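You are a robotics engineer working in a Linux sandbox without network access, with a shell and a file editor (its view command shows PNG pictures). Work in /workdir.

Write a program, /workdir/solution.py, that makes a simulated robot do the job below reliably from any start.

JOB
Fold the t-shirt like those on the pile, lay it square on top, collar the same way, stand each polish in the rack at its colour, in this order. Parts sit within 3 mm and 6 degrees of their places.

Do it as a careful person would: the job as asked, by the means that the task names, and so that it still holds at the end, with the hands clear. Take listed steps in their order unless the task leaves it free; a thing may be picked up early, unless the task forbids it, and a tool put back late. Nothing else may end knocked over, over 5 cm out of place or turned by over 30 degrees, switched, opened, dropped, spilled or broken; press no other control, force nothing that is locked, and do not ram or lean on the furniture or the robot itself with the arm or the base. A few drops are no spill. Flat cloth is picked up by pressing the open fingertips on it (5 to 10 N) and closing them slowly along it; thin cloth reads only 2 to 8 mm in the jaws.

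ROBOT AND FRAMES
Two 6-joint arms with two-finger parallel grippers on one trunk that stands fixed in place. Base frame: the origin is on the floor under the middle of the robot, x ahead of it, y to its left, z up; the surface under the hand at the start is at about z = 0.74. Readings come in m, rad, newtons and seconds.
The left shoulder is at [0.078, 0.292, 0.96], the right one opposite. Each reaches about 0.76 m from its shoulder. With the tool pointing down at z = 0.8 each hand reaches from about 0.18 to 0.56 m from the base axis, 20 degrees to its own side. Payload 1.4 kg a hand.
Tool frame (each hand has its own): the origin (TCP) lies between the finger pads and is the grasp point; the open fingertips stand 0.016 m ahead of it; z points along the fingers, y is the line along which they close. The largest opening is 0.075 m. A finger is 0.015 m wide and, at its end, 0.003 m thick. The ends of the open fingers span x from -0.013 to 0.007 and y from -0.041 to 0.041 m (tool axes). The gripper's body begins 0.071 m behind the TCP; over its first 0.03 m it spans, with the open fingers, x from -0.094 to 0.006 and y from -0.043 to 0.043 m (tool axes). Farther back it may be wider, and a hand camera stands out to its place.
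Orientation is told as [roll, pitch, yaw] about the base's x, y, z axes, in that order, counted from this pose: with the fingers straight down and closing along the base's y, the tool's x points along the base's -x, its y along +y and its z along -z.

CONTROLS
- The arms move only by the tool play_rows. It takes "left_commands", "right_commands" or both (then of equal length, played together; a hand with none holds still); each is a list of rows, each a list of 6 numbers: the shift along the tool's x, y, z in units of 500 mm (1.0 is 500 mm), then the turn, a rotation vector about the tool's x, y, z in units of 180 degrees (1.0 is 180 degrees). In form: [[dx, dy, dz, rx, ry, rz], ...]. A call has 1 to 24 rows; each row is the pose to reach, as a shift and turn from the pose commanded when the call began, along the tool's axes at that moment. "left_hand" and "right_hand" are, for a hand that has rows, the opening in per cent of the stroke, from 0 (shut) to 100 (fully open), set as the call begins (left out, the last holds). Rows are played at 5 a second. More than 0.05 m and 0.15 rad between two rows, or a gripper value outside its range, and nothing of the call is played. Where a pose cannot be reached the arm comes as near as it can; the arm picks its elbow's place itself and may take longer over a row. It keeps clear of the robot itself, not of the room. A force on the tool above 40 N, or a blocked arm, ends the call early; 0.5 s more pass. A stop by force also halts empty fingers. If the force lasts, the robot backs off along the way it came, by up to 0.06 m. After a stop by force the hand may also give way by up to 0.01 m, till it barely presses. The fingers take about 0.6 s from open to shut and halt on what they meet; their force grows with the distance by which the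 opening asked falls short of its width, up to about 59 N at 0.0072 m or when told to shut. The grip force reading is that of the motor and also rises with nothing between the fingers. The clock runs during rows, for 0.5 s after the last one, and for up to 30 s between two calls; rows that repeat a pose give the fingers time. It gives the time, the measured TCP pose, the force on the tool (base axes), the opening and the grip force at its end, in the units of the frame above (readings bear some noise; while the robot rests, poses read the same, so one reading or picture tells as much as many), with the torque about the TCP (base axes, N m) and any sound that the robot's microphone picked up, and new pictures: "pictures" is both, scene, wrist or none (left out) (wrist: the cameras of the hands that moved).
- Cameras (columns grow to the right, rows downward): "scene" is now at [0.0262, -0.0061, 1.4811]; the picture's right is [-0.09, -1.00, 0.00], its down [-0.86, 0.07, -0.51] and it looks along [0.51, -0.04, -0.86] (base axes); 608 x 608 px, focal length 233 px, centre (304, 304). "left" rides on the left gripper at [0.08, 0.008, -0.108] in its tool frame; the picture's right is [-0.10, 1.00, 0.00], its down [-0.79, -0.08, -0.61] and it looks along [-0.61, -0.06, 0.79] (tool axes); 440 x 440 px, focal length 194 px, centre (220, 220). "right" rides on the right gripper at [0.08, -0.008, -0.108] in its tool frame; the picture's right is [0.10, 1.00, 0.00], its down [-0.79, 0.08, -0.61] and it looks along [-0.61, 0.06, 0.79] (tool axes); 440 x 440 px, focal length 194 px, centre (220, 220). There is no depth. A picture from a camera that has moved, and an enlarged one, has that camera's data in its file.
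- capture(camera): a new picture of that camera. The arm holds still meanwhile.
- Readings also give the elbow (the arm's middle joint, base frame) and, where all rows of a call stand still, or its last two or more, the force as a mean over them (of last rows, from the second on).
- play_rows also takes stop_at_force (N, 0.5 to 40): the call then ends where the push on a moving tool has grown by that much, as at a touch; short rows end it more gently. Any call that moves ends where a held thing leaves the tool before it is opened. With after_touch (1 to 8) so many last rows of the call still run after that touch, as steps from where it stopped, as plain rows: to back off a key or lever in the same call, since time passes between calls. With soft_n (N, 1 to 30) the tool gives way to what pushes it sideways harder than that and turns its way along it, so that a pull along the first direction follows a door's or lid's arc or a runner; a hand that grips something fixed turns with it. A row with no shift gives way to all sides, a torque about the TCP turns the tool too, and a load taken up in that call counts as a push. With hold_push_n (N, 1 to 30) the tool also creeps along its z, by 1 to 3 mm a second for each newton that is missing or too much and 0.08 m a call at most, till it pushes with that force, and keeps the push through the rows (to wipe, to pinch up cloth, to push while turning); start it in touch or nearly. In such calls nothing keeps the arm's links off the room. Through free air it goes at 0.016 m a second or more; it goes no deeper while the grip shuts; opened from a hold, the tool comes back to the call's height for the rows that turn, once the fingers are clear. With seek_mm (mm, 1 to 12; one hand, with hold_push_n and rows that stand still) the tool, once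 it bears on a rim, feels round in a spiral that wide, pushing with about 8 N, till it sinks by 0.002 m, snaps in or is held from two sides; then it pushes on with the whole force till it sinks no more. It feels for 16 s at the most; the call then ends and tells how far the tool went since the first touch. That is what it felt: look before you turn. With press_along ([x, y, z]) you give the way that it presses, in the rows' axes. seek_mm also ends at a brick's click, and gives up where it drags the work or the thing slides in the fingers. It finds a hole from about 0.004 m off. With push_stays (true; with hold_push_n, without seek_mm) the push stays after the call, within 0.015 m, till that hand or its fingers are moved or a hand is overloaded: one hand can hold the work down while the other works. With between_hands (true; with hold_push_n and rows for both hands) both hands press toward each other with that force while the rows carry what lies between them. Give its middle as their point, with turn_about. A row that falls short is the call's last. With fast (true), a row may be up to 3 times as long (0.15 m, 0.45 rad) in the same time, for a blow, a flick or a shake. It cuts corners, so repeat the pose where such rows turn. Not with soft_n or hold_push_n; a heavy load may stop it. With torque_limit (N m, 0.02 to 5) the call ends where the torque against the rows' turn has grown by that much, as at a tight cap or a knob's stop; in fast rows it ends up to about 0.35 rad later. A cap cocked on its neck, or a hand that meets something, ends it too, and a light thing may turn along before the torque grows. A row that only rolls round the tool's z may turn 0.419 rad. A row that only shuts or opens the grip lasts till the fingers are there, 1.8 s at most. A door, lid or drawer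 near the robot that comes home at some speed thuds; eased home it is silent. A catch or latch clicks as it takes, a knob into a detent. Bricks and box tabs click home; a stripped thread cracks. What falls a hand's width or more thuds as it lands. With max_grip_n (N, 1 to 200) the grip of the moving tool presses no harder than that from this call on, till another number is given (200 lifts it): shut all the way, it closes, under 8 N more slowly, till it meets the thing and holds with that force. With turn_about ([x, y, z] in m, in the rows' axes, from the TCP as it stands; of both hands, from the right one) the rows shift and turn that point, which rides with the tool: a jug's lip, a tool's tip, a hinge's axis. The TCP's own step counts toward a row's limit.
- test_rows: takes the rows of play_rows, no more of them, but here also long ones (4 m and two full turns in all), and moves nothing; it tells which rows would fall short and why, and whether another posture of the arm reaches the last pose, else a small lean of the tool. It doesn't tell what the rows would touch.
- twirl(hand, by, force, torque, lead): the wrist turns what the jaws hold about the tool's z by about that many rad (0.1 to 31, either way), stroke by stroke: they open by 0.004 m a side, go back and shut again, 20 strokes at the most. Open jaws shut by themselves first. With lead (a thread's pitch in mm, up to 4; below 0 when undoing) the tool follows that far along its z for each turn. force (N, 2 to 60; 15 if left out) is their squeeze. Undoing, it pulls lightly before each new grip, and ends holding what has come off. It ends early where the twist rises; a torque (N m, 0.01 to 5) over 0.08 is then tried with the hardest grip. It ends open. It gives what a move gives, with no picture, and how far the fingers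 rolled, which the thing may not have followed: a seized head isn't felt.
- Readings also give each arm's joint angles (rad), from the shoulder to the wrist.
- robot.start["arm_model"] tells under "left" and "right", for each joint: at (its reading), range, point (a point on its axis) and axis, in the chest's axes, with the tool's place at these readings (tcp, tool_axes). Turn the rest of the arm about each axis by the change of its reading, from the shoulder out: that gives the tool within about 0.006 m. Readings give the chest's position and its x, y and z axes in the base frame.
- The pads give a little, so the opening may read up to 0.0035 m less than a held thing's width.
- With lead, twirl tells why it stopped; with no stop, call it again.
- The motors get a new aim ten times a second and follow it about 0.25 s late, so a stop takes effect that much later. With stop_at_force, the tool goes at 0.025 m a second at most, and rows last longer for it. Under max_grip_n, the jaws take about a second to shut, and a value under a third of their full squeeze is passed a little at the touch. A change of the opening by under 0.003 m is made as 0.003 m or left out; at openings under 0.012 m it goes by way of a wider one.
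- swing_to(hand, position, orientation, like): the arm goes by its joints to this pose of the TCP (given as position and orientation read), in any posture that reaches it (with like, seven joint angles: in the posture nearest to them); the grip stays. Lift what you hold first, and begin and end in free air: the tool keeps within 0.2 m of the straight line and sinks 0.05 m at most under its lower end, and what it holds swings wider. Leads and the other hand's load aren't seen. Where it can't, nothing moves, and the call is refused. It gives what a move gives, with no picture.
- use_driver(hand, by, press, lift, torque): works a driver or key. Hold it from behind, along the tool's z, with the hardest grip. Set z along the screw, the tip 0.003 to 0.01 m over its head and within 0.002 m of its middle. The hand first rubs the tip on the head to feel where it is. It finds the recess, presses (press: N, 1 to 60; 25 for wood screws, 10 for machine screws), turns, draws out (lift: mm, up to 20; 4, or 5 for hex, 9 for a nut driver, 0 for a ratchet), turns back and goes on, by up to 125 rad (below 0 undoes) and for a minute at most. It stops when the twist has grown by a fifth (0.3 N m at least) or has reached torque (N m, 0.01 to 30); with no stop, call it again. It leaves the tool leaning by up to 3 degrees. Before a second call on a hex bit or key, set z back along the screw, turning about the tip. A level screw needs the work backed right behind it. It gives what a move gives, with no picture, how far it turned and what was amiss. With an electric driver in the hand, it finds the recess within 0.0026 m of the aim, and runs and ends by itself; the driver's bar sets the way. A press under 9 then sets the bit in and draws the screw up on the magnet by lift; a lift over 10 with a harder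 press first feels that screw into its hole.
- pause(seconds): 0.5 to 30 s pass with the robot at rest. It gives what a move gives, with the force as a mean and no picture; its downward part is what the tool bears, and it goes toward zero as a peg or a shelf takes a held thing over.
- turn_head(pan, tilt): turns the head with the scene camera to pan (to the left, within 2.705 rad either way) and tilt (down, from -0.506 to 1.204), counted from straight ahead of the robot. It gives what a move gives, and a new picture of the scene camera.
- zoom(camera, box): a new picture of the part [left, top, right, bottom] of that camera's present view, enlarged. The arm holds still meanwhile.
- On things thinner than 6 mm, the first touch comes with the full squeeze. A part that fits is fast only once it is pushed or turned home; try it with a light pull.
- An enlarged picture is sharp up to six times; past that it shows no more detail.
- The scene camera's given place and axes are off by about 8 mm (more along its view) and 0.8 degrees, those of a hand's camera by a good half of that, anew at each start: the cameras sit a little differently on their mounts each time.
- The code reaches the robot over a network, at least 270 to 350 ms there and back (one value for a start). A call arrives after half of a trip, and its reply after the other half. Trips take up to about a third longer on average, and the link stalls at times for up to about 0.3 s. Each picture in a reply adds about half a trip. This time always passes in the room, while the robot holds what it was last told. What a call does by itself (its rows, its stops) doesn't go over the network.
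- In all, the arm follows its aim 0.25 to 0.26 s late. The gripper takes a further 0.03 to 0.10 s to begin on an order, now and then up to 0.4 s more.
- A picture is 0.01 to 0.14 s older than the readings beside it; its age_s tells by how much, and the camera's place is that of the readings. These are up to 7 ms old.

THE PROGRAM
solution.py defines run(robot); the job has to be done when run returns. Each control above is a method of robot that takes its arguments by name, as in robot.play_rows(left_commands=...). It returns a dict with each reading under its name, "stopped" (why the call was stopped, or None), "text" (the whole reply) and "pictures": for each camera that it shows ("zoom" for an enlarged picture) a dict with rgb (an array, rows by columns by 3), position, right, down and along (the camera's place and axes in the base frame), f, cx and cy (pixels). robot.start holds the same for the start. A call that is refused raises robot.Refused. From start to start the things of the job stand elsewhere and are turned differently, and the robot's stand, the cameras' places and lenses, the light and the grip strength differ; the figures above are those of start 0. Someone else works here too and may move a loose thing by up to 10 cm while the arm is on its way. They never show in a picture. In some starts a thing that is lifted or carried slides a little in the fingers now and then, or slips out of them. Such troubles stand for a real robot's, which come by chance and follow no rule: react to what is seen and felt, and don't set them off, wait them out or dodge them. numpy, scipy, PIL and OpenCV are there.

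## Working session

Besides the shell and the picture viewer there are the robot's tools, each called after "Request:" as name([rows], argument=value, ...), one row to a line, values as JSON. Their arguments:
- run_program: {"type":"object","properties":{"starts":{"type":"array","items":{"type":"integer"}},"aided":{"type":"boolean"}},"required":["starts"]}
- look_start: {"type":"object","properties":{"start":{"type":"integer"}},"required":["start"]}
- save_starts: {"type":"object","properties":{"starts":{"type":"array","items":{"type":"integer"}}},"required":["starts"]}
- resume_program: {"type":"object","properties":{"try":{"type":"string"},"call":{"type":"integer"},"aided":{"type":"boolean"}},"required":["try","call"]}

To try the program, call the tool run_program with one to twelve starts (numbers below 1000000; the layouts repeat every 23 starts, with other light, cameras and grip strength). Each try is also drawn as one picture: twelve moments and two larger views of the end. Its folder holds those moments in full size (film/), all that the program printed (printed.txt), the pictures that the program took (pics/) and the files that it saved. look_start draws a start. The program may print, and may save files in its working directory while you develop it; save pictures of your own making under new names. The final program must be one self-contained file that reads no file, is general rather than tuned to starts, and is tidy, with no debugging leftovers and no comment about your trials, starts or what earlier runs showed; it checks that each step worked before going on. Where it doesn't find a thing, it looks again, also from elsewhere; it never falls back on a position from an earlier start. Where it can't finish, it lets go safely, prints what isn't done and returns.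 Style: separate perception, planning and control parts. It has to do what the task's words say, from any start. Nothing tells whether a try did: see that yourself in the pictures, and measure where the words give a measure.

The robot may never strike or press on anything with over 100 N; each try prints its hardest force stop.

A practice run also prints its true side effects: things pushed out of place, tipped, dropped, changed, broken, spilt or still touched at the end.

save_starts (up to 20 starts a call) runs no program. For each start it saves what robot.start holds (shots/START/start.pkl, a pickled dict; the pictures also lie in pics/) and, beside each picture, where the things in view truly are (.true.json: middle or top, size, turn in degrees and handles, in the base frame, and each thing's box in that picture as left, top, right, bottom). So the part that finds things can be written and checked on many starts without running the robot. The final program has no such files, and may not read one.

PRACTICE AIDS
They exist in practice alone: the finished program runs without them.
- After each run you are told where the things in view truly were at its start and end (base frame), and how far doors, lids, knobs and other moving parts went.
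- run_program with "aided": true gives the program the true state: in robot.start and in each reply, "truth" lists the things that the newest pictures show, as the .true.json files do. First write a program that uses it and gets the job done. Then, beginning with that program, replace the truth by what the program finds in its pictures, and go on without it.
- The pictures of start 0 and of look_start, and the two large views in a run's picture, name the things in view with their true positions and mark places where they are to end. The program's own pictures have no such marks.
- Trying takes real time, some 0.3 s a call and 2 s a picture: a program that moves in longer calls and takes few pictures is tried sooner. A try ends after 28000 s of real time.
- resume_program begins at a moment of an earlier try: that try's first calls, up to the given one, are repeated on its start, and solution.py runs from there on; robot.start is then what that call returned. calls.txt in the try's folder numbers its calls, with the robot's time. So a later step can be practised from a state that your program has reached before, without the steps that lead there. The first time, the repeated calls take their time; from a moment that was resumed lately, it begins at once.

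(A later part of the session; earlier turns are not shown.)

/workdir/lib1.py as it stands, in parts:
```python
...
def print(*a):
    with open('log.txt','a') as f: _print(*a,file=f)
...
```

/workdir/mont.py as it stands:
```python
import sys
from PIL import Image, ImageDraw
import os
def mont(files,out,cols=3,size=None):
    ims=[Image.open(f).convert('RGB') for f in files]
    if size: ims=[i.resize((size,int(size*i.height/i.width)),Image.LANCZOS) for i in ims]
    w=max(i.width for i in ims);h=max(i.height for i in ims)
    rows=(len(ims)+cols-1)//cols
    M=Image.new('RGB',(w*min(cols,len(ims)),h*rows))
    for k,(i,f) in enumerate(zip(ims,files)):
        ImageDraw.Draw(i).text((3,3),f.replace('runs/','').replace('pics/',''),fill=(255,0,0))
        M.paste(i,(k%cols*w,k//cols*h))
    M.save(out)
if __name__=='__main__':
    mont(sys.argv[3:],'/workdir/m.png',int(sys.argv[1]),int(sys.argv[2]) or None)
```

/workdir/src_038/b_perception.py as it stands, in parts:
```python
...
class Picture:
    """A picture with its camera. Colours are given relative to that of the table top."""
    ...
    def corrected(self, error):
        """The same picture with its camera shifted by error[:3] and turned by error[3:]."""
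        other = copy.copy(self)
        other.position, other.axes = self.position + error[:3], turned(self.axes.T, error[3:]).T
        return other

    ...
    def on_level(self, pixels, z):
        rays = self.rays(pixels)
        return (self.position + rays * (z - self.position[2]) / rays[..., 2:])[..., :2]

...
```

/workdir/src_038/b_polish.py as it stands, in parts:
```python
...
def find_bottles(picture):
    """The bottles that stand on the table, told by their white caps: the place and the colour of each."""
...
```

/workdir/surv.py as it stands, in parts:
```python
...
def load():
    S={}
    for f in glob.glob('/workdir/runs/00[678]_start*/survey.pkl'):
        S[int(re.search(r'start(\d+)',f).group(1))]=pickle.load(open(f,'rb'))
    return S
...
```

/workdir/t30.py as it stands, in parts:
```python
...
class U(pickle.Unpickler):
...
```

View /workdir/m.png

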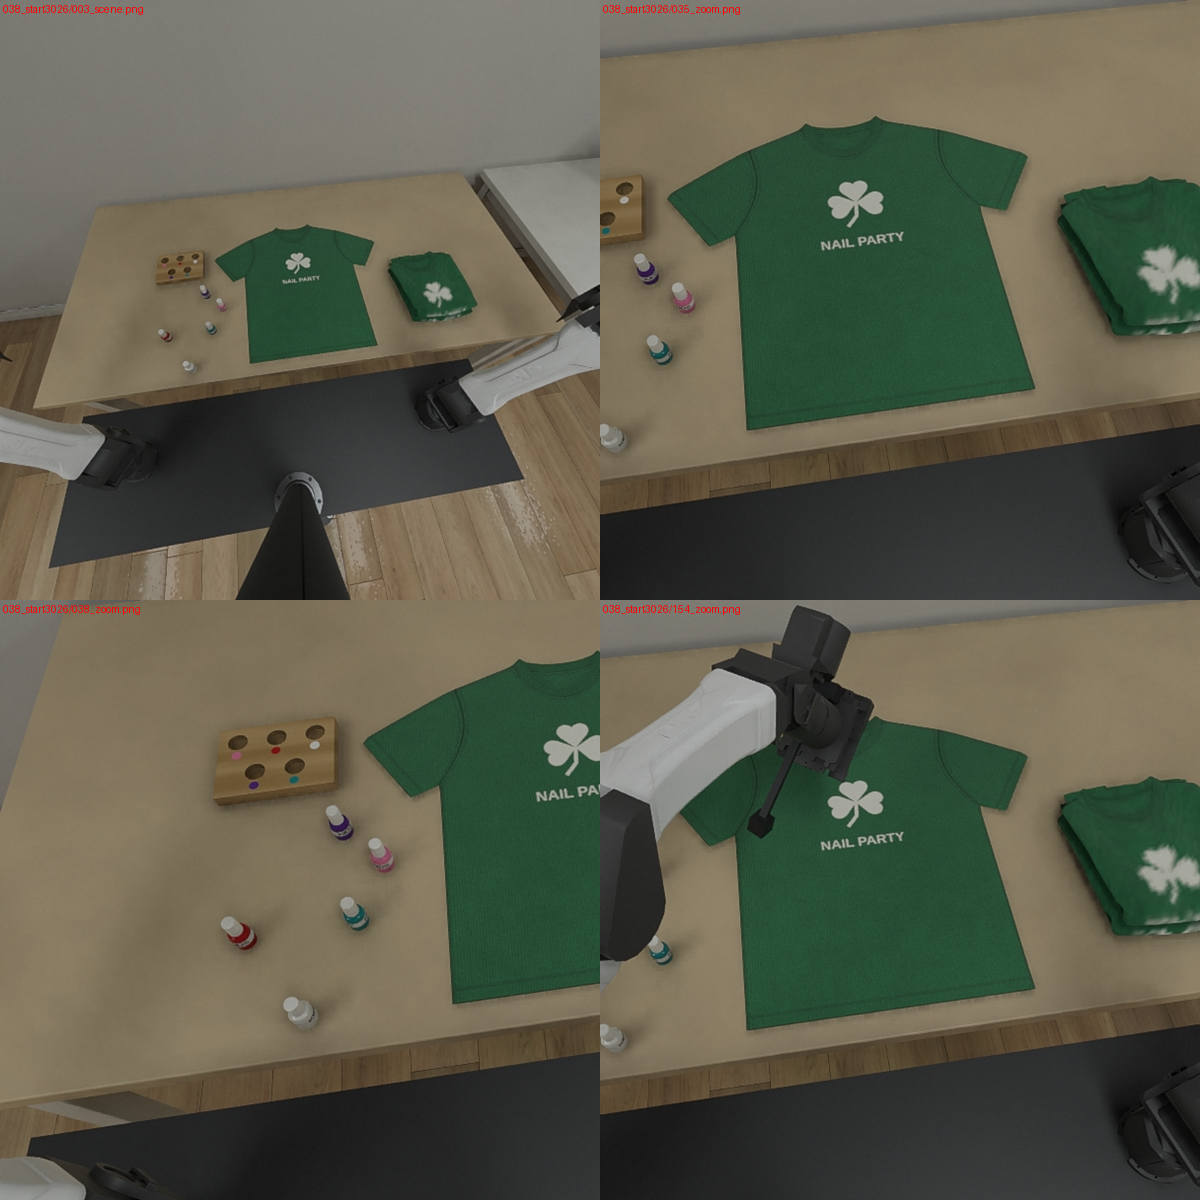

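```bash
cd /workdir && cat t30.py | head -30; cat ed.py; grep -n "SURVEY\|PRE \|MOVE\|ASIDE\|HELD" runs/038_start3026/log.txt | head -80; ls runs | sed 's/_start.*//' | uniq -c
```

```text
import pickle,sys,numpy as np,json,glob
np.set_printoptions(suppress=True,linewidth=200)
class U(pickle.Unpickler):
    def find_class(s,m,n):
        try: return super().find_class(m,n)
        except Exception: return type(n,(),{'__init__':lambda s,*a:None,'__new__':lambda c,*a:object.__new__(c)})
def rel(tr):
    sl=sorted([t for t in tr if t['name'].startswith('folded')],key=lambda t:t['centre'][2]); sh=[t for t in tr if t['name']=='green t-shirt']
    if not sl or not sh: return 'n/a'
    top=sl[-1]; sh=sh[0]; a=np.radians(top['yaw']+90); R=np.array([[np.cos(a),np.sin(a)],[-np.sin(a),np.cos(a)]])
    f=lambda p:np.round(1000*np.r_[R@(np.array(p[:2])-top['centre'][:2]),p[2]-0.782]).astype(int).tolist()
    return dict(c=f(sh['centre']),corners=[f(p) for p in sh['corners']],neck=f(sh['neck']),top=round(1000*(sh['top_z']-0.782)),open=sh['lies_open'])
if __name__=='__main__':
  for s in [1,4,5,7,11,12,15]:
    r=U(open(f'runs/023_start{s}/record.pkl','rb')).load()
    L=r['looks']
    for name,pic,col,err,tr,*c in L:
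        if name in('return_pile',) or (name=='fold_onto_pile' and pic is [l for l in L if l[0]=='fold_onto_pile'][-1][1]):
            print(s,name[:4],rel(tr))
  for s in range(6):
    for f in glob.glob(f'shots/{s}/pics/*scene*.true.json'):
        t=json.load(open(f)); t=t if isinstance(t,list) else t.get('things',t)
        print(s,[(x['centre'],x.get('yaw')) for x in t if x['name'].startswith('folded')])
def sub(path, old, new, count=1):
    s=open(path).read(); assert s.count(old)>=1, (path, old); open(path,'w').write(s.replace(old,new,count))
def between(path, a, b, new):
    s=open(path).read(); i=s.index(a); j=s.index(b,i); open(path,'w').write(s[:i]+new+s[j:])
30:SURVEY F(0.6245,0.3029,-88.6) 0.83396596 set() {0: array([ 0.59 , -0.074,  0.74 ]), 1: array([0.374, 0.326, 0.74 ]), 2: array([0.452, 0.166, 0.74 ]), 3: array([0.38 , 0.198, 0.74 ]), 4: array([0.506, 0.218, 0.74 ])}
31:ASIDE 2 Move(cost=np.float64(0.168), lean=np.float64(14.0), pick=np.float64(-19.18826653708653), put=np.float64(20.93472695391564), goal=array([0.4 , 0.43, 0.74]))
34:PRE 2 [-1.8 -2.5  5.7] 0.86
40:HELD 0.92 moved [ 1.   0.2 -0.9] tilt [0.2 1.1]
47:SURVEY F(0.6245,0.3030,-88.6) 1.0302707 set() {0: array([ 0.59 , -0.074,  0.74 ]), 1: array([0.374, 0.326, 0.74 ]), 2: array([0.4  , 0.438, 0.74 ]), 3: array([0.38 , 0.198, 0.74 ]), 4: array([0.506, 0.218, 0.74 ])}
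48:ASIDE 0 Move(cost=np.float64(0.604), lean=np.float64(42.0), pick=np.float64(-35.47242273567242), put=np.float64(71.82723644921634), goal=array([0.31, 0.4 , 0.74]))
52:PRE 0 [-16.1   8.6   3.5] 0.24
57:SURVEY F(0.6246,0.3030,-88.6) 1.0271887 set() {0: array([ 0.59 , -0.074,  0.74 ]), 1: array([0.374, 0.326, 0.74 ]), 2: array([0.4  , 0.438, 0.74 ]), 3: array([0.38 , 0.198, 0.74 ]), 4: array([0.506, 0.218, 0.74 ])}
58:ASIDE 0 Move(cost=np.float64(0.604), lean=np.float64(42.0), pick=np.float64(-35.47242273567242), put=np.float64(71.82723644921634), goal=array([0.31, 0.4 , 0.74]))
62:PRE 0 [-16.9   9.8   4.8] 0.24
67:SURVEY F(0.6246,0.3030,-88.6) 1.0328075 set() {0: array([ 0.566, -0.056,  0.74 ]), 1: array([0.374, 0.326, 0.74 ]), 2: array([0.4  , 0.438, 0.74 ]), 3: array([0.38 , 0.198, 0.74 ]), 4: array([0.506, 0.218, 0.74 ])}
68:ASIDE 0 Move(cost=np.float64(0.512), lean=np.float64(36.0), pick=np.float64(-35.40443870511262), put=np.float64(61.82723644921634), goal=array([0.31, 0.4 , 0.74]))
72:PRE 0 [ 8.3 -9.6  4.3] 0.25
77:SURVEY F(0.6245,0.3030,-88.6) 1.0348135 set() {0: array([ 0.566, -0.056,  0.74 ]), 1: array([0.374, 0.326, 0.74 ]), 2: array([0.4  , 0.438, 0.74 ]), 3: array([0.38 , 0.198, 0.74 ]), 4: array([0.506, 0.218, 0.74 ])}
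78:ASIDE 0 Move(cost=np.float64(0.512), lean=np.float64(36.0), pick=np.float64(-35.40443870511262), put=np.float64(61.82723644921634), goal=array([0.31, 0.4 , 0.74]))
82:PRE 0 [ 13.4 -13.1  -2.4] 0.18
87:SURVEY F(0.6246,0.3030,-88.6) 1.0274303 set() {0: array([ 0.566, -0.056,  0.74 ]), 1: array([0.374, 0.326, 0.74 ]), 2: array([0.4  , 0.438, 0.74 ]), 3: array([0.38 , 0.198, 0.74 ]), 4: array([0.506, 0.218, 0.74 ])}
88:ASIDE 0 Move(cost=np.float64(0.512), lean=np.float64(36.0), pick=np.float64(-35.40443870511262), put=np.float64(61.82723644921634), goal=array([0.31, 0.4 , 0.74]))
92:PRE 0 [ 10.4 -11.5   1.3] 0.3
97:SURVEY F(0.6245,0.3030,-88.6) 1.0317386 set() {0: array([ 0.566, -0.056,  0.74 ]), 1: array([0.374, 0.326, 0.74 ]), 2: array([0.4  , 0.438, 0.74 ]), 3: array([0.38 , 0.198, 0.74 ]), 4: array([0.506, 0.218, 0.74 ])}
98:ASIDE 0 Move(cost=np.float64(0.512), lean=np.float64(36.0), pick=np.float64(-35.40443870511262), put=np.float64(61.82723644921634), goal=array([0.31, 0.4 , 0.74]))
102:PRE 0 [ 10.1 -10.2   3.1] 0.24
107:SURVEY F(0.6246,0.3030,-88.6) 1.0338356 set() {0: array([ 0.566, -0.056,  0.74 ]), 1: array([0.374, 0.326, 0.74 ]), 2: array([0.4  , 0.438, 0.74 ]), 3: array([0.38 , 0.198, 0.74 ]), 4: array([0.506, 0.218, 0.74 ])}
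108:ASIDE 0 Move(cost=np.float64(0.512), lean=np.float64(36.0), pick=np.float64(-35.40443870511262), put=np.float64(61.82723644921634), goal=array([0.31, 0.4 , 0.74]))
112:PRE 0 [  9.5 -10.7   3.2] 0.29
117:SURVEY F(0.6245,0.3030,-88.6) 1.0319139 set() {0: array([ 0.59 , -0.074,  0.74 ]), 1: array([0.374, 0.326, 0.74 ]), 2: array([0.4  , 0.438, 0.74 ]), 3: array([0.38 , 0.198, 0.74 ]), 4: array([0.506, 0.218, 0.74 ])}
118:ASIDE 0 Move(cost=np.float64(0.604), lean=np.float64(42.0), pick=np.float64(-35.47242273567242), put=np.float64(71.82723644921634), goal=array([0.31, 0.4 , 0.74]))
122:PRE 0 [-15.8   8.5   3.3] 0.25
127:SURVEY F(0.6246,0.3030,-88.6) 1.0337323 set() {0: array([ 0.566, -0.056,  0.74 ]), 1: array([0.374, 0.326, 0.74 ]), 2: array([0.4  , 0.438, 0.74 ]), 3: array([0.38 , 0.198, 0.74 ]), 4: array([0.506, 0.218, 0.74 ])}
128:ASIDE 0 Move(cost=np.float64(0.512), lean=np.float64(36.0), pick=np.float64(-35.40443870511262), put=np.float64(61.82723644921634), goal=array([0.31, 0.4 , 0.74]))
132:PRE 0 [ 8.9 -9.9  4.1] 0.25
161:SURVEY F(0.6245,0.3029,-88.6) 1.0260469 set() {0: array([ 0.59 , -0.074,  0.74 ]), 1: array([0.374, 0.326, 0.74 ]), 2: array([0.4  , 0.438, 0.74 ]), 3: array([0.38 , 0.198, 0.74 ]), 4: array([0.506, 0.218, 0.74 ])}
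162:MOVE 0 Move(cost=np.float64(0.504), lean=np.float64(42.0), pick=np.float64(-35.47242273567242), put=np.float64(-4.568561837845643), goal=array([0.6577, 0.2537, 0.75  ]))
166:PRE 0 [-16.3   8.8   3.6] 0.26
171:SURVEY F(0.6245,0.3030,-88.6) 1.0331215 set() {0: array([ 0.566, -0.056,  0.74 ]), 1: array([0.374, 0.326, 0.74 ]), 2: array([0.4  , 0.438, 0.74 ]), 3: array([0.38 , 0.198, 0.74 ]), 4: array([0.506, 0.218, 0.74 ])}
172:MOVE 0 Move(cost=np.float64(0.432), lean=np.float64(36.0), pick=np.float64(-35.40443870511262), put=np.float64(-4.563317940392133), goal=array([0.6577, 0.2538, 0.75  ]))
176:PRE 0 [ 11.8 -11.9   0. ] 0.19
181:SURVEY F(0.6245,0.3030,-88.6) 1.0337465 set() {0: array([0.272, 0.252, 0.74 ]), 1: array([0.374, 0.326, 0.74 ]), 2: array([0.4  , 0.438, 0.74 ]), 3: array([0.38 , 0.198, 0.74 ]), 4: array([0.506, 0.218, 0.74 ])}
182:MOVE 0 Move(cost=np.float64(0.504), lean=np.float64(32.0), pick=np.float64(-73.28022242655177), put=np.float64(-4.562613580392305), goal=array([0.6577, 0.2538, 0.75  ]))
186:PRE 0 [3.1 1.1 5.8] 0.54
190:SURVEY F(0.6245,0.3030,-88.6) 1.0295717 set() {0: array([0.272, 0.252, 0.74 ]), 1: array([0.374, 0.326, 0.74 ]), 2: array([0.4  , 0.438, 0.74 ]), 3: array([0.38 , 0.198, 0.74 ]), 4: array([0.506, 0.218, 0.74 ])}
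191:MOVE 2 Move(cost=np.float64(0.384), lean=np.float64(32.0), pick=np.float64(22.113137854914186), put=np.float64(5.07316138091327), goal=array([0.6553, 0.3538, 0.75  ]))
194:PRE 2 [ 0.7 -8.3  5. ] 0.78
200:HELD 0.87 moved [ 0.8  0.2 -0.6] tilt [-0.2 -1.8]
213:SURVEY F(0.6218,0.3024,-87.0) 1.0031991 {np.int64(2)} {0: array([ 0.59 , -0.074,  0.74 ]), 1: array([0.374, 0.326, 0.74 ]), 2: array([0.651, 0.354, 0.75 ]), 3: array([0.38 , 0.198, 0.74 ]), 4: array([0.506, 0.218, 0.74 ])}
214:MOVE 1 Move(cost=np.float64(0.36), lean=np.float64(30.0), pick=np.float64(4.559074893143725), put=np.float64(0.27244047621170925), goal=array([0.6538, 0.304 , 0.75  ]))
217:PRE 1 [ 0.3 -6.2  4.6] 0.82
223:HELD 0.91 moved [ 0.5 -0.4  0.3] tilt [-0.3 -1.3]
235:SURVEY F(0.6181,0.3023,-87.6) 0.9772417 {np.int64(1), np.int64(2)} {0: array([ 0.566, -0.056,  0.74 ]), 1: array([0.65 , 0.304, 0.75 ]), 2: array([0.648, 0.354, 0.75 ]), 3: array([0.38 , 0.198, 0.74 ]), 4: array([0.506, 0.218, 0.74 ])}
236:MOVE 3 Move(cost=np.float64(0.216), lean=np.float64(18.0), pick=np.float64(-18.059874583692938), put=np.float64(-2.6449047809531043), goal=array([0.599 , 0.2765, 0.75  ]))
239:PRE 3 [-1.  -3.9  4.9] 0.85
245:HELD 0.9 moved [-0.1 -0.3  0.7] tilt [-0.  -0.2]
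259:SURVEY F(0.6140,0.3031,-89.9) 0.9020751 {np.int64(1), np.int64(2), np.int64(3)} {0: array([ 0.566, -0.056,  0.74 ]), 1: array([0.646, 0.303, 0.75 ]), 2: array([0.646, 0.353, 0.75 ]), 3: array([0.594, 0.278, 0.75 ]), 4: array([0.506, 0.218, 0.74 ])}
260:MOVE 4 Move(cost=np.float64(0.216), lean=np.float64(18.0), pick=np.float64(-10.650557808869463), put=np.float64(2.8938355302673138), goal=array([0.5938, 0.328 , 0.75  ]))
263:PRE 4 [-2.3 -6.   4.6] 0.88
269:HELD 0.95 moved [ 1.4  0.1 -2.1] tilt [-1.1 -0.6]
283:SURVEY F(0.6109,0.3036,-89.2) 0.8512792 {np.int64(1), np.int64(2), np.int64(3), np.int64(4)} {0: array([ 0.59 , -0.074,  0.74 ]), 1: array([0.643, 0.304, 0.75 ]), 2: array([0.642, 0.354, 0.75 ]), 3: array([0.591, 0.278, 0.75 ]), 4: array([0.59 , 0.328, 0.75 ])}
      1 002
      1 004
      1 005
      6 006
     12 007
      5 008
      4 009
      6 011
      6 012
      6 013
     12 014
     12 015
      2 016
     12 017
     12 018
     12 019
     12 020
      4 021
      6 022
     12 023
      4 024
     12 025
      8 026
      4 027
      9 028
     12 029
     10 030
     12 031
     12 032
     12 033
     12 034
     12 035
     12 036
     12 037
     12 038
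```

```bash
cd /workdir && python3 mont.py 2 600 runs/038_start3026/pics/186_left.png runs/038_start3026/pics/187_zoom.png; cat runs/038_start3026/printed.txt | head -60
```

```text
Done: getting ready.
Done: making room for the shirt.
Not done: folding the shirt onto the pile (the right hand cannot reach [ 0.72 -0.06  0.74]).
Done: leaving the pile in its place.
Not done: standing the polishes in the rack (only 4 of 5 polishes stand in the rack).
```

View /workdir/m.png

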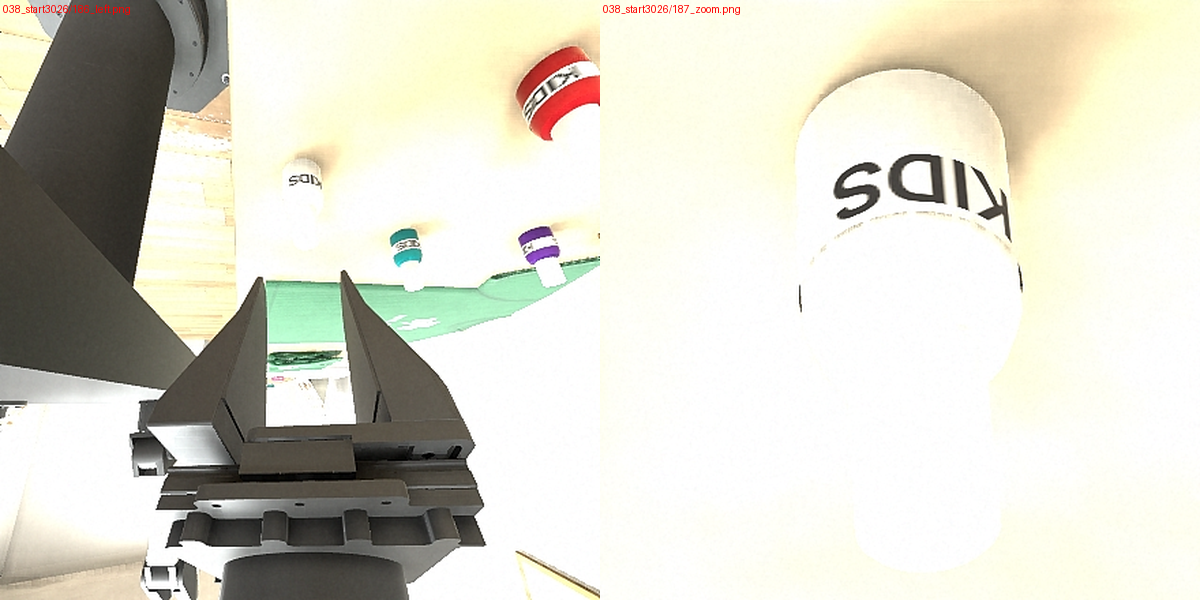

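```bash
cd /workdir && grep -h "^PRE " runs/03[4-8]*/log.txt | awk '{print $NF}' | sort -n | head -30 | tr '\n' ' '; echo; grep -h "^HELD " runs/03[4-8]*/log.txt | awk '{print $2}' | sort -n | head -12 | tr '\n' ' '; echo; grep -h "^SIGHT " runs/03[4-8]*/log.txt | awk '{print $NF}' | sort -n | head -12 | tr '\n' ' '; echo
cat > t54.py <<'E'
import sys,glob,numpy as np
from t30 import U
import importlib
S=importlib.import_module('solution')
for d in sorted(glob.glob('runs/03[5-8]_*')):
    try: r=U(open(d+'/record.pkl','rb')).load()
    except Exception as e: print(d,e); continue
    L=[l for l in r['looks'] if l[0]=='looks']
    out=[]
    for l in L:
        p=S.Picture(l[1],l[2]).corrected(l[3])
        c=p.on_level(p.centre,0.74)
        if c[1]<0.1: continue
        f=S.find_bottles(p)
        out.append(f)
        break
    f=out[0]
    print(d[5:],' '.join(f'({b[0][0]:.2f},{b[0][1]:.2f}){b[2]:.2f}' for b in f))
E
time python3 t54.py
```

```text
0.18 0.19 0.19 0.22 0.23 0.24 0.24 0.24 0.24 0.24 0.25 0.25 0.25 0.25 0.26 0.26 0.28 0.29 0.3 0.3 0.49 0.54 0.69 0.69 0.71 0.71 0.73 0.75 0.75 0.75 
0.32 0.52 0.54 0.57 0.62 0.64 0.67 0.68 0.69 0.7 0.72 0.72 
0.52 0.54 0.55 0.57 0.59 0.59 0.61 0.64 0.66 0.67 0.67 0.67 Traceback (most recent call last):
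  File "/workdir/t54.py", line 17, in <module>
    f=out[0]
      ~~~^^^
IndexError: list index out of range

real	0m1.317s
user	0m1.085s
sys	0m0.181s
```

```bash
cd /workdir && python3 - <<'E'
from t30 import U
r=U(open('runs/038_start3026/record.pkl','rb')).load()
print([l[0] for l in r['looks']])
E
sed -i 's/    f=out\[0\]/    if not out: print(d,"none"); continue\n    f=out[0]/' t54.py; time python3 t54.py;  grep -H "^PRE " runs/03[4-8]*/log.txt | awk '$NF<0.6' | grep -v 3026;  grep -H "^HELD " runs/03[4-8]*/log.txt | awk '$2<0.6'
```

```text
['looks', 'looks', 'looks', 'looks', 'looks', 'looks', 'looks', 'looks', 'looks', 'looks', 'looks', 'looks', 'looks', 'looks', 'looks', 'looks', 'looks', 'looks', 'looks', 'looks', 'looks']
runs/035_start0 none
runs/035_start10 none
runs/035_start13 none
runs/035_start14 none
runs/035_start17 none
runs/035_start18 none
runs/035_start2 none
runs/035_start21 none
runs/035_start3 none
runs/035_start4 none
runs/035_start5 none
runs/035_start9 none
runs/036_start3000 none
runs/036_start3001 none
runs/036_start3002 none
runs/036_start3003 none
runs/036_start3004 none
runs/036_start3005 none
runs/036_start3006 none
runs/036_start3007 none
runs/036_start3008 none
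runs/036_start3009 none
runs/036_start3010 none
runs/036_start3011 none
runs/037_start3012 none
runs/037_start3013 none
runs/037_start3014 none
runs/037_start3015 none
runs/037_start3016 none
runs/037_start3017 none
runs/037_start3018 none
runs/037_start3019 none
runs/037_start3020 none
037_start3021 (0.66,0.26)0.88 (0.63,0.31)0.87 (0.63,0.21)0.86 (0.60,0.26)0.83 (0.51,0.56)0.60
runs/037_start3022 none
runs/037_start3023 none
runs/038_start3024 none
runs/038_start3025 none
runs/038_start3026 none
runs/038_start3027 none
runs/038_start3028 none
runs/038_start3029 none
runs/038_start3030 none
runs/038_start3031 none
runs/038_start3032 none
runs/038_start3033 none
runs/038_start3034 none
runs/038_start3035 none
runs/034_start13/log.txt:PRE 0 [-9.3  5.3 -1.1] 0.26
runs/034_start13/log.txt:PRE 0 [-8.4  5.4 -1.6] 0.24
runs/034_start13/log.txt:PRE 0 [-11.9   8.    1.8] 0.19
runs/034_start13/log.txt:PRE 0 [-10.7   7.2   0.9] 0.24
runs/034_start13/log.txt:PRE 0 [-8.1  4.4 -1.8] 0.28
runs/034_start13/log.txt:PRE 0 [-8.1  5.6 -1.6] 0.25
runs/034_start13/log.txt:PRE 0 [-15.4  11.3   5.9] 0.3
runs/034_start13/log.txt:PRE 0 [-10.4   7.3   0.9] 0.22
runs/034_start13/log.txt:PRE 0 [-9.7  6.7 -0.1] 0.23
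runs/036_start3011/log.txt:PRE 2 [-5.2 -1.5  9.3] 0.49
runs/036_start3000/log.txt:HELD 0.54 moved [ 0.1  0.2 -4. ] tilt [-1.2 -0.3]
runs/037_start3016/log.txt:HELD 0.57 moved [ 5.  -1.2 -3.4] tilt [ 0.7 -1.3]
runs/037_start3018/log.txt:HELD 0.52 moved [ 4.6 -0.6  9.1] tilt [-0.1  2.2]
runs/037_start3021/log.txt:HELD 0.32 moved [-1.9  2.1  0.1] tilt [-1.   1.2]
real	0m5.808s
user	0m3.196s
sys	0m1.656s
```

```bash
cd /workdir && sed -i 's/c=p.on_level(p.centre,0.74)/c=p.on_level(np.array(p.rgb.shape[:2])\/2.,0.74)/' t54.py; time python3 t54.py
```

```text
runs/035_start0 none
runs/035_start10 none
runs/035_start13 none
runs/035_start14 none
runs/035_start17 none
runs/035_start18 none
runs/035_start2 none
runs/035_start21 none
runs/035_start3 none
runs/035_start4 none
runs/035_start5 none
runs/035_start9 none
036_start3000 (0.53,0.24)0.86 (0.34,0.29)0.83 (0.44,0.20)0.81 (0.47,0.12)0.79 (0.28,0.24)0.78 (0.59,-0.07)0.69 (0.14,0.49)0.62
036_start3001 (0.35,0.13)0.87 (0.23,0.15)0.86 (0.45,0.30)0.83 (0.42,0.12)0.83 (0.27,0.22)0.80
036_start3002 (0.31,0.23)0.88 (0.30,0.13)0.86 (0.36,0.27)0.83 (0.35,0.18)0.81 (0.30,0.34)0.78 (0.15,0.50)0.59
036_start3003 (0.38,0.20)0.89 (0.50,0.22)0.87 (0.37,0.33)0.82 (0.45,0.17)0.82 (0.27,0.25)0.76 (0.59,-0.07)0.66 (0.57,-0.06)0.66
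036_start3004 (0.47,0.14)0.87 (0.51,0.21)0.85 (0.56,0.28)0.84 (0.53,0.16)0.82 (0.50,0.30)0.79
036_start3005 (0.44,0.31)0.86 (0.44,0.19)0.85 (0.35,0.11)0.84 (0.42,0.26)0.81 (0.34,0.35)0.75
036_start3006 (0.63,0.35)0.87 (0.41,0.13)0.84 (0.43,0.26)0.84 (0.35,0.10)0.81 (0.33,0.25)0.73
036_start3007 (0.45,0.13)0.87 (0.48,0.07)0.83 (0.55,0.37)0.83 (0.51,0.19)0.79 (0.47,0.29)0.76 (0.15,0.50)0.56
036_start3008 (0.35,0.14)0.86 (0.46,0.23)0.85 (0.44,0.31)0.83 (0.43,0.14)0.79 (0.48,0.40)0.72
036_start3009 (0.40,0.33)0.87 (0.50,0.31)0.85 (0.40,0.18)0.84 (0.51,0.38)0.76 (0.51,0.10)0.75 (0.15,0.50)0.62
036_start3010 (0.36,0.22)0.85 (0.26,0.11)0.84 (0.53,0.37)0.83 (0.47,0.17)0.80 (0.45,0.34)0.72 (0.15,0.50)0.58
036_start3011 (0.49,0.31)0.87 (0.31,0.11)0.86 (0.51,0.25)0.83 (0.38,0.15)0.78 (0.48,0.44)0.70
037_start3012 (0.47,0.24)0.87 (0.53,0.25)0.86 (0.43,0.32)0.84 (0.38,0.15)0.80 (0.26,0.23)0.76
037_start3013 (0.45,0.23)0.85 (0.51,0.35)0.83 (0.52,0.15)0.82 (0.42,0.13)0.80 (0.60,0.16)0.79
037_start3014 (0.40,0.19)0.88 (0.42,0.23)0.86 (0.46,0.41)0.86 (0.43,0.14)0.78 (0.40,0.32)0.77
037_start3015 (0.30,0.15)0.88 (0.46,0.13)0.88 (0.46,0.26)0.83 (0.41,0.13)0.79 (0.41,0.31)0.77
037_start3016 (0.51,0.20)0.87 (0.32,0.11)0.84 (0.53,0.25)0.81 (0.41,0.25)0.77 (0.47,0.07)0.77
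037_start3017 (0.39,0.20)0.85 (0.30,0.15)0.82 (0.44,0.25)0.82 (0.46,0.11)0.78 (0.38,0.30)0.75 (0.15,0.50)0.55
037_start3018 (0.48,0.21)0.86 (0.49,0.36)0.86 (0.57,0.29)0.83 (0.36,0.15)0.79 (0.23,0.15)0.76
037_start3019 (0.45,0.10)0.85 (0.30,0.16)0.84 (0.37,0.39)0.84 (0.48,0.17)0.80 (0.32,0.26)0.77
037_start3020 (0.35,0.17)0.87 (0.32,0.11)0.85 (0.48,0.25)0.84 (0.42,0.17)0.80 (0.27,0.15)0.78 (0.15,0.50)0.61
037_start3021 (0.33,0.13)0.84 (0.50,0.14)0.83 (0.51,0.02)0.81 (0.46,0.26)0.79 (0.36,0.29)0.72
037_start3022 (0.53,0.25)0.86 (0.42,0.27)0.85 (0.46,0.32)0.83 (0.39,0.13)0.79 (0.35,0.32)0.74
037_start3023 (0.52,0.24)0.88 (0.43,0.20)0.84 (0.34,0.29)0.84 (0.47,0.12)0.80 (0.28,0.24)0.79 (0.59,-0.07)0.67 (0.57,-0.06)0.66
038_start3024 (0.35,0.13)0.88 (0.44,0.30)0.86 (0.23,0.15)0.84 (0.42,0.12)0.76 (0.27,0.22)0.73
038_start3025 (0.31,0.23)0.88 (0.30,0.13)0.84 (0.37,0.28)0.83 (0.35,0.18)0.80 (0.30,0.34)0.77
038_start3026 (0.38,0.20)0.88 (0.51,0.22)0.85 (0.37,0.33)0.81 (0.45,0.17)0.78 (0.27,0.25)0.75 (0.59,-0.07)0.67 (0.57,-0.06)0.66
038_start3027 (0.51,0.21)0.88 (0.47,0.15)0.82 (0.57,0.28)0.82 (0.53,0.16)0.80 (0.50,0.30)0.76
038_start3028 (0.44,0.19)0.87 (0.44,0.31)0.86 (0.35,0.11)0.83 (0.42,0.26)0.83 (0.34,0.35)0.76
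038_start3029 (0.63,0.35)0.87 (0.42,0.13)0.86 (0.43,0.26)0.85 (0.35,0.10)0.80 (0.33,0.25)0.77
038_start3030 (0.45,0.13)0.87 (0.55,0.37)0.83 (0.48,0.07)0.83 (0.51,0.19)0.79 (0.47,0.29)0.74
038_start3031 (0.46,0.23)0.87 (0.35,0.14)0.85 (0.44,0.31)0.83 (0.43,0.14)0.77 (0.48,0.39)0.72
038_start3032 (0.40,0.33)0.86 (0.40,0.18)0.85 (0.49,0.31)0.84 (0.50,0.38)0.79 (0.51,0.10)0.75
038_start3033 (0.36,0.22)0.88 (0.26,0.11)0.84 (0.53,0.37)0.83 (0.47,0.17)0.80 (0.45,0.34)0.75
038_start3034 (0.31,0.11)0.88 (0.49,0.31)0.85 (0.51,0.25)0.84 (0.38,0.15)0.83 (0.48,0.44)0.74
038_start3035 (0.47,0.24)0.86 (0.53,0.25)0.85 (0.43,0.32)0.85 (0.38,0.15)0.78 (0.26,0.23)0.78
real	0m8.570s
user	0m8.638s
sys	0m0.775s
```

```bash
cd /workdir && grep -h "^SHIRT" runs/03[4-8]*/log.txt | awk '{printf "%.3f\n",$3}' | sort -n | uniq -c | tr '\n' ' '; echo; grep -h "^SHIRT" runs/03[4-8]*/log.txt | awk '{printf "%.3f\n",$4}' | sort -n | uniq -c| tr '\n' ' '; echo; cat src/c_planning.py
```

```text
      1 0.316      10 0.362     119 0.363       5 0.364      21 0.365       1 0.481 
      1 0.420       1 0.457       5 0.495       7 0.496       2 0.497      42 0.498      31 0.499      50 0.500      12 0.501       4 0.502       2 0.503 


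# ======================================================================================
# Planning
# ======================================================================================
PARKED = {"left": ((0.25, 0.58, 0.93), attitude(56, 5 * unit(56))),
          "right": ((0.16, -0.64, 0.93), attitude(-74, 5 * unit(-74)))}
CALIBRATION_VIEWS = {  # place, heading, tilt and its direction: the shirt is seen from all of them
    "left": [((0.36, 0.05, 0.90), -45, 0, 0), ((0.30, 0.12, 1.05), -40, 12, -40), ((0.33, -0.1, 0.84), 0, 15, -55),
             ((0.5, -0.12, 0.84), -45, 42, -45), ((0.58, 0.05, 0.86), -100, 22, -30)],
    "right": [((0.36, -0.2, 0.90), 20, 0, 0), ((0.45, 0.0, 0.86), -50, 5, 35), ((0.55, -0.1, 0.84), 22, 30, 22),
              ((0.6, -0.28, 0.86), 90, 15, 0), ((0.30, -0.25, 1.05), 20, 12, 20)]}
POLISH_VIEWS = ((0.26, 0.2, 1.0), 5), ((0.3, 0.45, 1.0), -35)
HALF_FOLD_PLACE = Frame((0.50, -0.065), 72)   # within both hands' reach, as is the pile's place beside it
PILE_STAGE, STAGE_LEEWAY, HOME_LEEWAY = Frame((0.405, -0.348), 82), (0.027, 0.018, 11), (0.018, 0.018, 8)


def by_hand(steps):
    return {hand: [step[hand] for step in steps] for hand in steps[0]}


class HalfFold:
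    """Both hands pinch the shirt's waist, lift it so that its halves hang back to back, and lay it down."""
    OPENING, INSET, WAIST_LINE, HANG, TAUT = 0.05, 0.035, 0.245, 0.265, 0.002

    def __init__(self, models, shirt, goal):
        self.models, self.goal = models, goal
        self.line, self.spread = shirt.frame.moved(self.WAIST_LINE), shirt.width / 2 - self.INSET

    def hands(self, line, height, taut=TAUT, lean=0.0, level=False):
        poses = {}
        for hand, side in zip(HANDS, (1, -1)):
            place = at_height(line.point(0, side * (self.spread + taut)), TABLE + height)
            axes = attitude(line.angle - 90, lean * line.ahead * (hand == "right"))
            poses[hand] = self.models[hand].nearest(place, axes, 0.495, level)
        return poses

    def pinch(self):
        return self.hands(self.line, 0.002, taut=0.0, level=True)

    def vary(self, hands):
        """The grips stay where they are, as the fold depends on them."""

    def lift(self):
        top, start = self.line.moved(0.06), self.goal.moved(PILE_LENGTH / 2 + self.OPENING / 2)
        return by_hand([self.hands(self.line.towards(top, t), 0.03 + 0.27 * t) for t in (0.1, 0.4, 0.7, 1)]
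                       + [self.hands(Frame(top.towards(start, t * t).origin, top.towards(start, t).angle), 0.3)
                          for t in np.linspace(0.125, 1, 8)])

    def lay(self):
        return by_hand([self.hands(self.goal.moved(PILE_LENGTH * (0.5 - t) + self.OPENING / 2),
                                   self.HANG + (0.012 - self.HANG) * t, lean=28 * t) for t in np.linspace(0, 1, 9)])

    def leave(self):
        fold = self.goal.moved(self.OPENING / 2 - PILE_LENGTH / 2)
        return by_hand([self.hands(fold.moved(-back), up, lean=28) for back, up in ((0.025, 0.045), (0.04, 0.12))])


class SideFold:
    """Both hands pinch the half-folded shirt along its left fold line and lift it, so that the left
    side hangs behind the rest. Lowered onto the pile in a zigzag, the right side goes under first."""
    OPENING, LINE, TAUT, HANG, AHEAD = 0.072, 0.11, 0.007, 0.38, 0.01
    LEFT_GRIPS, RIGHT_GRIP, MARGIN = (0.067, 0.08), -0.1, 0.014  # the left hand keeps this far inside the cloth's end
    LEAN, TOE_IN, CANT, SKEW = 20, 20, 3, 3
    BEND, END = np.array([-0.1055, 0.193]), np.array([0.085, 0.015])  # of the zigzag: left of and over the pile's top

    def __init__(self, models, half, pile):
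        self.models, self.line, self.pile = models, half.frame.moved(0, self.LINE), pile.moved(self.AHEAD)
        end = half.end_at(self.LINE + FULL_OPENING / 2)
        self.grips = {"left": np.clip(end - self.MARGIN, *self.LEFT_GRIPS), "right": self.RIGHT_GRIP}
        log('GRIP', round(end, 3), self.grips)  #DBG

    def hands(self, line, z, carried=1.0, lean=0.0):
        poses = {}
        for hand, side in zip(HANDS, (1, -1)):
            place = at_height(line.point(self.grips[hand] + side * self.TAUT * (carried > 0)), z)
            heading = line.angle + (180 if hand == "left" else -10 * carried)
            cant = self.CANT if hand == "left" and not carried else 0
            axes = attitude(heading, -side * self.TOE_IN * line.ahead - (lean + cant) * line.left)
            poses[hand] = self.models[hand].nearest(place, axes, 0.503 if hand == "left" else 0.495, not carried)
        return poses

    def line_at(self, left, done=0.0):
        """The hands' line over the pile. Its stiff, folded end is kept farther out till the last stroke is done."""
        return self.pile.moved(self.grips["left"], left, self.SKEW * (1 - done)).moved(-self.grips["left"])

    def over_pile(self, left, height, done=0.0):
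        return self.hands(self.line_at(left, done), PILE_TOP + height, lean=self.LEAN * done)

    def pinch(self):
        """The left hand is canted, so that its outer finger bears hard enough to hold the lower layer too."""
        return self.hands(self.line, TABLE + 0.004, carried=0.0)

    def vary(self, hands):
        """Moves these hands' grips a little farther from the cloth's ends."""
        for hand in hands:
            self.grips[hand] *= 0.88

    def lift(self):
        top, start = self.line.moved(0, -0.08), self.line_at(self.BEND[0] + self.HANG - self.BEND[1])
        rise = PILE_TOP + self.HANG - TABLE
        up = [self.hands(self.line.towards(top, t), TABLE + rise * t, 0.01) for t in (0.1, 0.3, 0.5, 0.7, 0.9)]
        return by_hand(up + [self.hands(top.towards(start, t), TABLE + rise, t) for t in (0.25, 0.5, 0.75, 1)])

    def lay(self):
        there = [self.BEND + t * (self.HANG - self.BEND[1]) for t in (0.75, 0.5, 0.25, 0)]
        back = [(*(self.BEND + t * (self.END - self.BEND)), t) for t in np.linspace(0.1, 1, 10)]
        return by_hand([self.over_pile(*step) for step in there + back])

    def leave(self):
        line, z = self.pile.moved(0, self.END[0]), PILE_TOP + self.END[1]
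        steps = (0, 0.012, 0.018), (0.004, 0.022, 0.036), (0.015, 0.024, 0.07), (0.03, 0.024, 0.11)
        return by_hand([self.hands(line.moved(ahead, out), z + up, lean=self.LEAN) for ahead, out, up in steps])


class Pusher:
    """Plans how the fingertips push the pile by its lower shirt.

    A steady push moves the pile along an arc, and each arc needs one line of force. Places of the
    pile are rows of x, y and angle here.
    """
    # The straight part of each side: its inward normal, its distance from the middle, and its two ends.
    SIDES = np.array([(-3, 0.121, -0.062, 0.052), (87, 0.104, -0.055, 0.07),
                      (180, 0.114, -0.057, 0.05), (270, 0.098, -0.07, 0.06)])
    LEVER_SQUARED, SLANT, STANDOFF, CLEARANCE, LONGEST, DRAG = 0.008, 13, 0.033, 0.004, 0.15, 1.4
    GRIPPER = np.array([(x, side * (0.003 + 0.34 * back), -back) for back in np.arange(0, 0.071, 0.005)
                        for x in (0.007, -0.009 - 0.65 * back) for side in (-1, 1)]
                       + [(x, y, -0.087) for x in (0.006, -0.094) for y in (-0.043, 0.043)]
                       + [(x, y, -0.115) for x in (0.06, 0.1) for y in (-0.025, 0.025)])
    BULGES = [LENS] + [(x, y, -0.1) for x in (-0.086, -0.002) for y in (-0.042, 0.042)]  # kept from the robot's plate

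    def __init__(self, arm, loaded, table_edge, keep_out=None):
        self.arm, self.table_edge, self.keep_out = arm, table_edge, keep_out
        self.random = np.random.default_rng(0)
        stances = [self.stance(turn, upright + tilt, side_tilt, loaded)
                   for turn, upright in ((180, 0), (90, 19), (-90, 19), (0, 33)) for tilt in (11, 4, 0, -6, -13, -20)
                   for side_tilt in (0, -10, 10, -20, 20, -28, 28, -36, 36, -44, 44)]
        self.stances = sorted((stance for stance in stances if stance.cost < 0.3), key=lambda stance: stance.cost)
        self.costs = np.array([stance.cost for stance in self.stances] + [np.inf])
        self.bulges = np.array([[(stance.offset + stance.axes @ point)[:2] for stance in self.stances]
                                for point in self.BULGES]).transpose(0, 2, 1)
        self.opened = np.array([stance.opening > 0 for stance in self.stances])
        self.sides = np.c_[self.SIDES, np.zeros(4)]  # with what each has come to cost
        contacts = arm.waist[:2] + np.arange(0.15, 0.75, 0.01)[:, None, None] * unit(0)
        self.reachable = np.stack([arm.reaches(*self.pose(contacts, np.arange(0, 360, 5), stance), 0.492)
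                                   for stance in self.stances], -1)

    def stance(self, turn, tilt, side_tilt, loaded):
        """How the hand stands for a push along x: turned, tilted away from the pile and tilted along its side."""
        slope = np.tan(np.radians([tilt, side_tilt]))
        axes = attitude(turn, np.degrees(np.arctan(length(slope))) * slope / (length(slope) + 1e-9))
        points = self.GRIPPER @ axes.T
        height = points[:, 2] - points[:, 2].min() + self.CLEARANCE
        touching = np.where(height < self.CLEARANCE + 0.004, points[:, 0], -1).argmax()
        overhang = points[(height > 0.028) & (height < (0.09 if loaded else 0.045)), 0].max() - points[touching, 0]
        jaws_level = turn % 180 == 0 and side_tilt == 0
        cost = ((30 * max(0, overhang + 0.004) if loaded else 12 * max(0, overhang + 0.001)) + 0.001 * abs(side_tilt)
                + 0.0003 * abs(tilt) + 0.06 * (not jaws_level) + (height[-8:].min() < 0.02))
        offset = -np.r_[points[touching, :2] * (1, not jaws_level), points[:, 2].min() - self.CLEARANCE]
        return Stance(cost, axes, offset, FULL_OPENING * jaws_level)

    @staticmethod
    def pose(contact, normal, stance):
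        turn = turned(np.eye(3), np.multiply.outer(np.radians(normal), UP))
        return at_height(contact, TABLE) + turn @ stance.offset, turn @ stance.axes

    @staticmethod
    def along(starts, ends, share):
        """Where the pile is after a share of the arcs from starts to ends."""
        shift, turn = ends[..., :2] - starts[..., :2], wrap(ends[..., 2] - starts[..., 2])
        chord = length(shift) * share * np.sinc(turn * share / 360) / np.sinc(turn / 360)
        return at_height(starts[..., :2] + chord[..., None] * unit(bearing(shift) + turn * (share - 1) / 2),
                         starts[..., 2] + turn * share)

    def lines(self, starts, ends):
        """For each arc: the side that is pushed, the slant of the force, and where along the side it bears."""
        shift, turn = ends[..., :2] - starts[..., :2], wrap(ends[..., 2] - starts[..., 2])
        direction = bearing(shift) - turn / 2 - starts[..., 2]
        side = self.sides[np.rint(direction / 90).astype(int) % 4]
        slant = wrap(direction - side[..., 0])
        lever = self.LEVER_SQUARED * 2 * np.sin(np.radians(turn / 2)) / (length(shift) + 1e-6)
        return side, slant, -(lever + side[..., 1] * np.sin(np.radians(slant))) / np.cos(np.radians(slant))

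    @staticmethod
    def contact(places, side, offset, standoff=0.0):
        normal = places[..., 2] + side[..., 0]
        back = (side[..., 1] + standoff)[..., None] * unit(normal)
        return places[..., :2] - back + offset[..., None] * unit(normal + 90), normal

    @staticmethod
    def straddled(side, offset):
        """Where along a side open jaws stand to bear at an offset."""
        return np.clip(offset, side[..., 2] + 0.03, side[..., 3] - 0.03)

    def usable(self, contact, normal):
        """For each contact, which stances the arm can take there without meeting the robot's plate."""
        out = contact - self.arm.waist[:2]
        usable = self.reachable[np.clip(np.rint(100 * length(out) - 15), 0, 59).astype(int),
                                np.rint((normal - bearing(out)) / 5).astype(int) % 72]
        near = np.nonzero((contact[:, 0] < 0.36) & usable.any(1))[0]
        usable[near] &= ~at_plate(contact[near, :1] + unit(-normal[near]) @ self.bulges,
                                  contact[near, 1:] + unit(90 - normal[near]) @ self.bulges, TABLE).any(0)
        return usable

    def trespass(self, places, contact):
        """How far the pile comes too near the table's edges, or it or the fingers the shirt."""
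        worst = np.maximum(0, np.maximum(self.table_edge + 0.13 - places[:, 0], -0.625 - places[:, 1]))
        if self.keep_out:
            extent = abs(unit(places[:, 2] - self.keep_out.angle)) @ [PILE_LENGTH / 2, PILE_WIDTH / 2]
            worst = np.maximum(worst, self.keep_out.to_local(places)[:, 0] + extent)
            worst = np.maximum(worst, self.keep_out.to_local(contact)[:, 0] + 0.04)
        return worst

    def rated(self, starts, ends):
        """The cost of each arc, and the best stance for it."""
        starts, ends = np.broadcast_arrays(starts, ends)
        costs, choices = np.full(starts.shape[:-1], np.inf), np.zeros(starts.shape[:-1], int)
        side, slant, offset = self.lines(starts, ends)
        room = np.minimum(offset - side[..., 2], side[..., 3] - offset)
        possible = (abs(slant) < self.SLANT) & (room > 0)
        starts, ends, side, slant, offset, room = (part[possible] for part in (starts, ends, side, slant, offset, room))
        usable, off_limits = True, 0.0
        for share, standoff in ((0, self.STANDOFF), (0, 0), (0.33, 0), (0.67, 0), (1, 0), (1, self.STANDOFF / 2)):
            places = self.along(starts, ends, share)
            contact, normal = self.contact(places, side, offset, standoff)
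            middle, _ = self.contact(places, side, self.straddled(side, offset), standoff)
            usable = usable & np.where(self.opened, self.usable(middle, normal), self.usable(contact, normal))
            past_edge = self.table_edge + 0.005 + FULL_OPENING / 2 * abs(unit(normal)[:, 1]) - middle[:, 0]
            off_limits = np.maximum(off_limits, np.maximum(past_edge, self.trespass(places, contact) if share else 0))
        choices[possible] = np.where(usable.any(1), usable.argmax(1), -1)
        costs[possible] = (0.1 + length(ends[:, :2] - starts[:, :2]) + self.costs[choices[possible]] + 10 * off_limits
                           + 0.08 * (slant / self.SLANT) ** 2 + 3 * np.maximum(0, 0.015 - room) + side[:, 4])
        return costs, choices

    def neighbours(self, place, backwards):
        """Places that one push leads to from a place, or from which one leads there."""
        chord = 0.012 * 25 ** self.random.random(24000)
        others = place + np.c_[chord[:, None] * unit(360 * self.random.random(24000)),
                               600 * chord * self.random.uniform(-1, 1, 24000)]
        return others[(self.rated(others, place) if backwards else self.rated(place, others))[0] < 1]

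    def improved(self, here, plans, berth):
        """The cost and the first place of the best plan that is found round some with equally many pushes."""
        for spread in (0.02, 0.012, 0.007, 0.004, 0.002, 0.0):
            miss = berth.miss(plans[:, -1])
            costs = self.rated(np.insert(plans[:, :-1], 0, here, 1), plans)[0].sum(1)
            costs += np.where(miss < 0.6, 0.1 * miss, np.inf)
            best = plans[costs.argsort()[:30]]
            steps = self.random.normal(size=(60,) + best.shape) * (spread, spread, 400 * spread)
            plans = np.concatenate([best, *(best + steps * (self.random.random(steps.shape[:-1] + (1,)) < 0.7))])
        return costs.min(), best[0, 0]

    def next_place(self, here, berth):
        """Where the first push of the cheapest plan of up to three leads, or None."""
        firsts, lasts = self.neighbours(here, False), self.neighbours(berth.middle, True)
        ends = berth.middle + self.random.uniform(-0.6, 0.6, (1000, 1, 3)) * berth.leeway
        halfway = np.concatenate([firsts, lasts, [here]])[:, None]
        detours = np.stack(np.broadcast_arrays(np.r_[firsts[:200], [here]][:, None], np.r_[lasts[:150], [here]]), 2)
        options = [self.improved(here, plans, berth) for plans in (
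            ends, np.insert(halfway, 1, berth.middle, 1), np.insert(detours.reshape(-1, 2, 3), 2, berth.middle, 1))]
        cost, place = min(options, key=lambda option: option[0])
        self.last_plan = [round(o[0], 3) for o in options] + [9]  #DBG
        return place if cost < np.inf else None

    def next_push(self, pile, berth):
        """The next push, cut short if it is too long to be foreseen well, or None."""
        there = self.next_place(pile.row, berth)
        if there is None:
            return None
        side, slant, offset = self.lines(pile.row, there)
        stance = self.stances[self.rated(pile.row[None], there)[1][0]]
        turn = np.radians(wrap(there[2] - pile.angle))
        sweep = np.sqrt(length(there[:2] - pile.origin) ** 2 + self.LEVER_SQUARED * turn ** 2)
        share = 1 / np.ceil(sweep / (self.LONGEST + stance.opening * 2))
        places = self.along(pile.row, there, np.linspace(0, share, 2 + int(share * sweep / 0.015)))
        if stance.opening:
            offset = self.straddled(side, offset)
        self.last_plan += [side[0], round(float(slant)), round(float(offset), 3), places[-1]]  #DBG
        poses, clear = (list(zip(*self.pose(*self.contact(places, side, offset, standoff), stance)))
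                        for standoff in (0.0, self.STANDOFF))
        braced = self.arm.pressing(poses[0], at_height(self.DRAG * unit(pile.angle + side[0]), 0.0))
        outcomes = [Frame(place, place[2]) for place in places]
        return Push(poses, clear, stance.opening, (braced[0] - poses[0][0])[2], outcomes)

    def learn(self, push, pile):
        """If a push has hardly moved the pile, other sides of it are preferred from now on."""
        start, end = push.outcomes[0], push.outcomes[-1]
        if length(pile.origin - start.origin) < 0.3 * length(end.origin - start.origin):
            self.sides[self.sides[:, 0] == self.lines(start.row, end.row)[0][0], 4] += 0.15


Stance = collections.namedtuple("Stance", "cost axes offset opening")
Push = collections.namedtuple("Push", "poses clear opening lift outcomes")


class Berth:
    """Where the pile is wanted, with the leeway in x, y and angle."""

    def __init__(self, frame, leeway):
        self.middle, self.leeway = frame.row, np.array(leeway)

    def miss(self, places):
        """How far off places are, as a share of the leeway."""
        return length(wrap(places - self.middle) / self.leeway)


def view_of(arm, place, height, turn):
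    """A pose in which the hand's camera looks down on a place from a height above the table, past the fingers."""
    heading = arm.bearing(place) + turn
    for inward in np.arange(0.0, 0.4, 0.02):
        lens = at_height(place - inward * unit(arm.bearing(place)), TABLE + height)
        lean = np.degrees(np.arctan2(inward, height))
        axes = tilted(attitude(heading, -10 * unit(heading)), lean * unit(arm.bearing(place)))
        if arm.reaches(lens - axes @ LENS, axes, 0.49):
            return lens - axes @ LENS, axes
    raise Trouble(f"the {arm.hand} hand cannot get a view of {np.round(place, 2)}")
```

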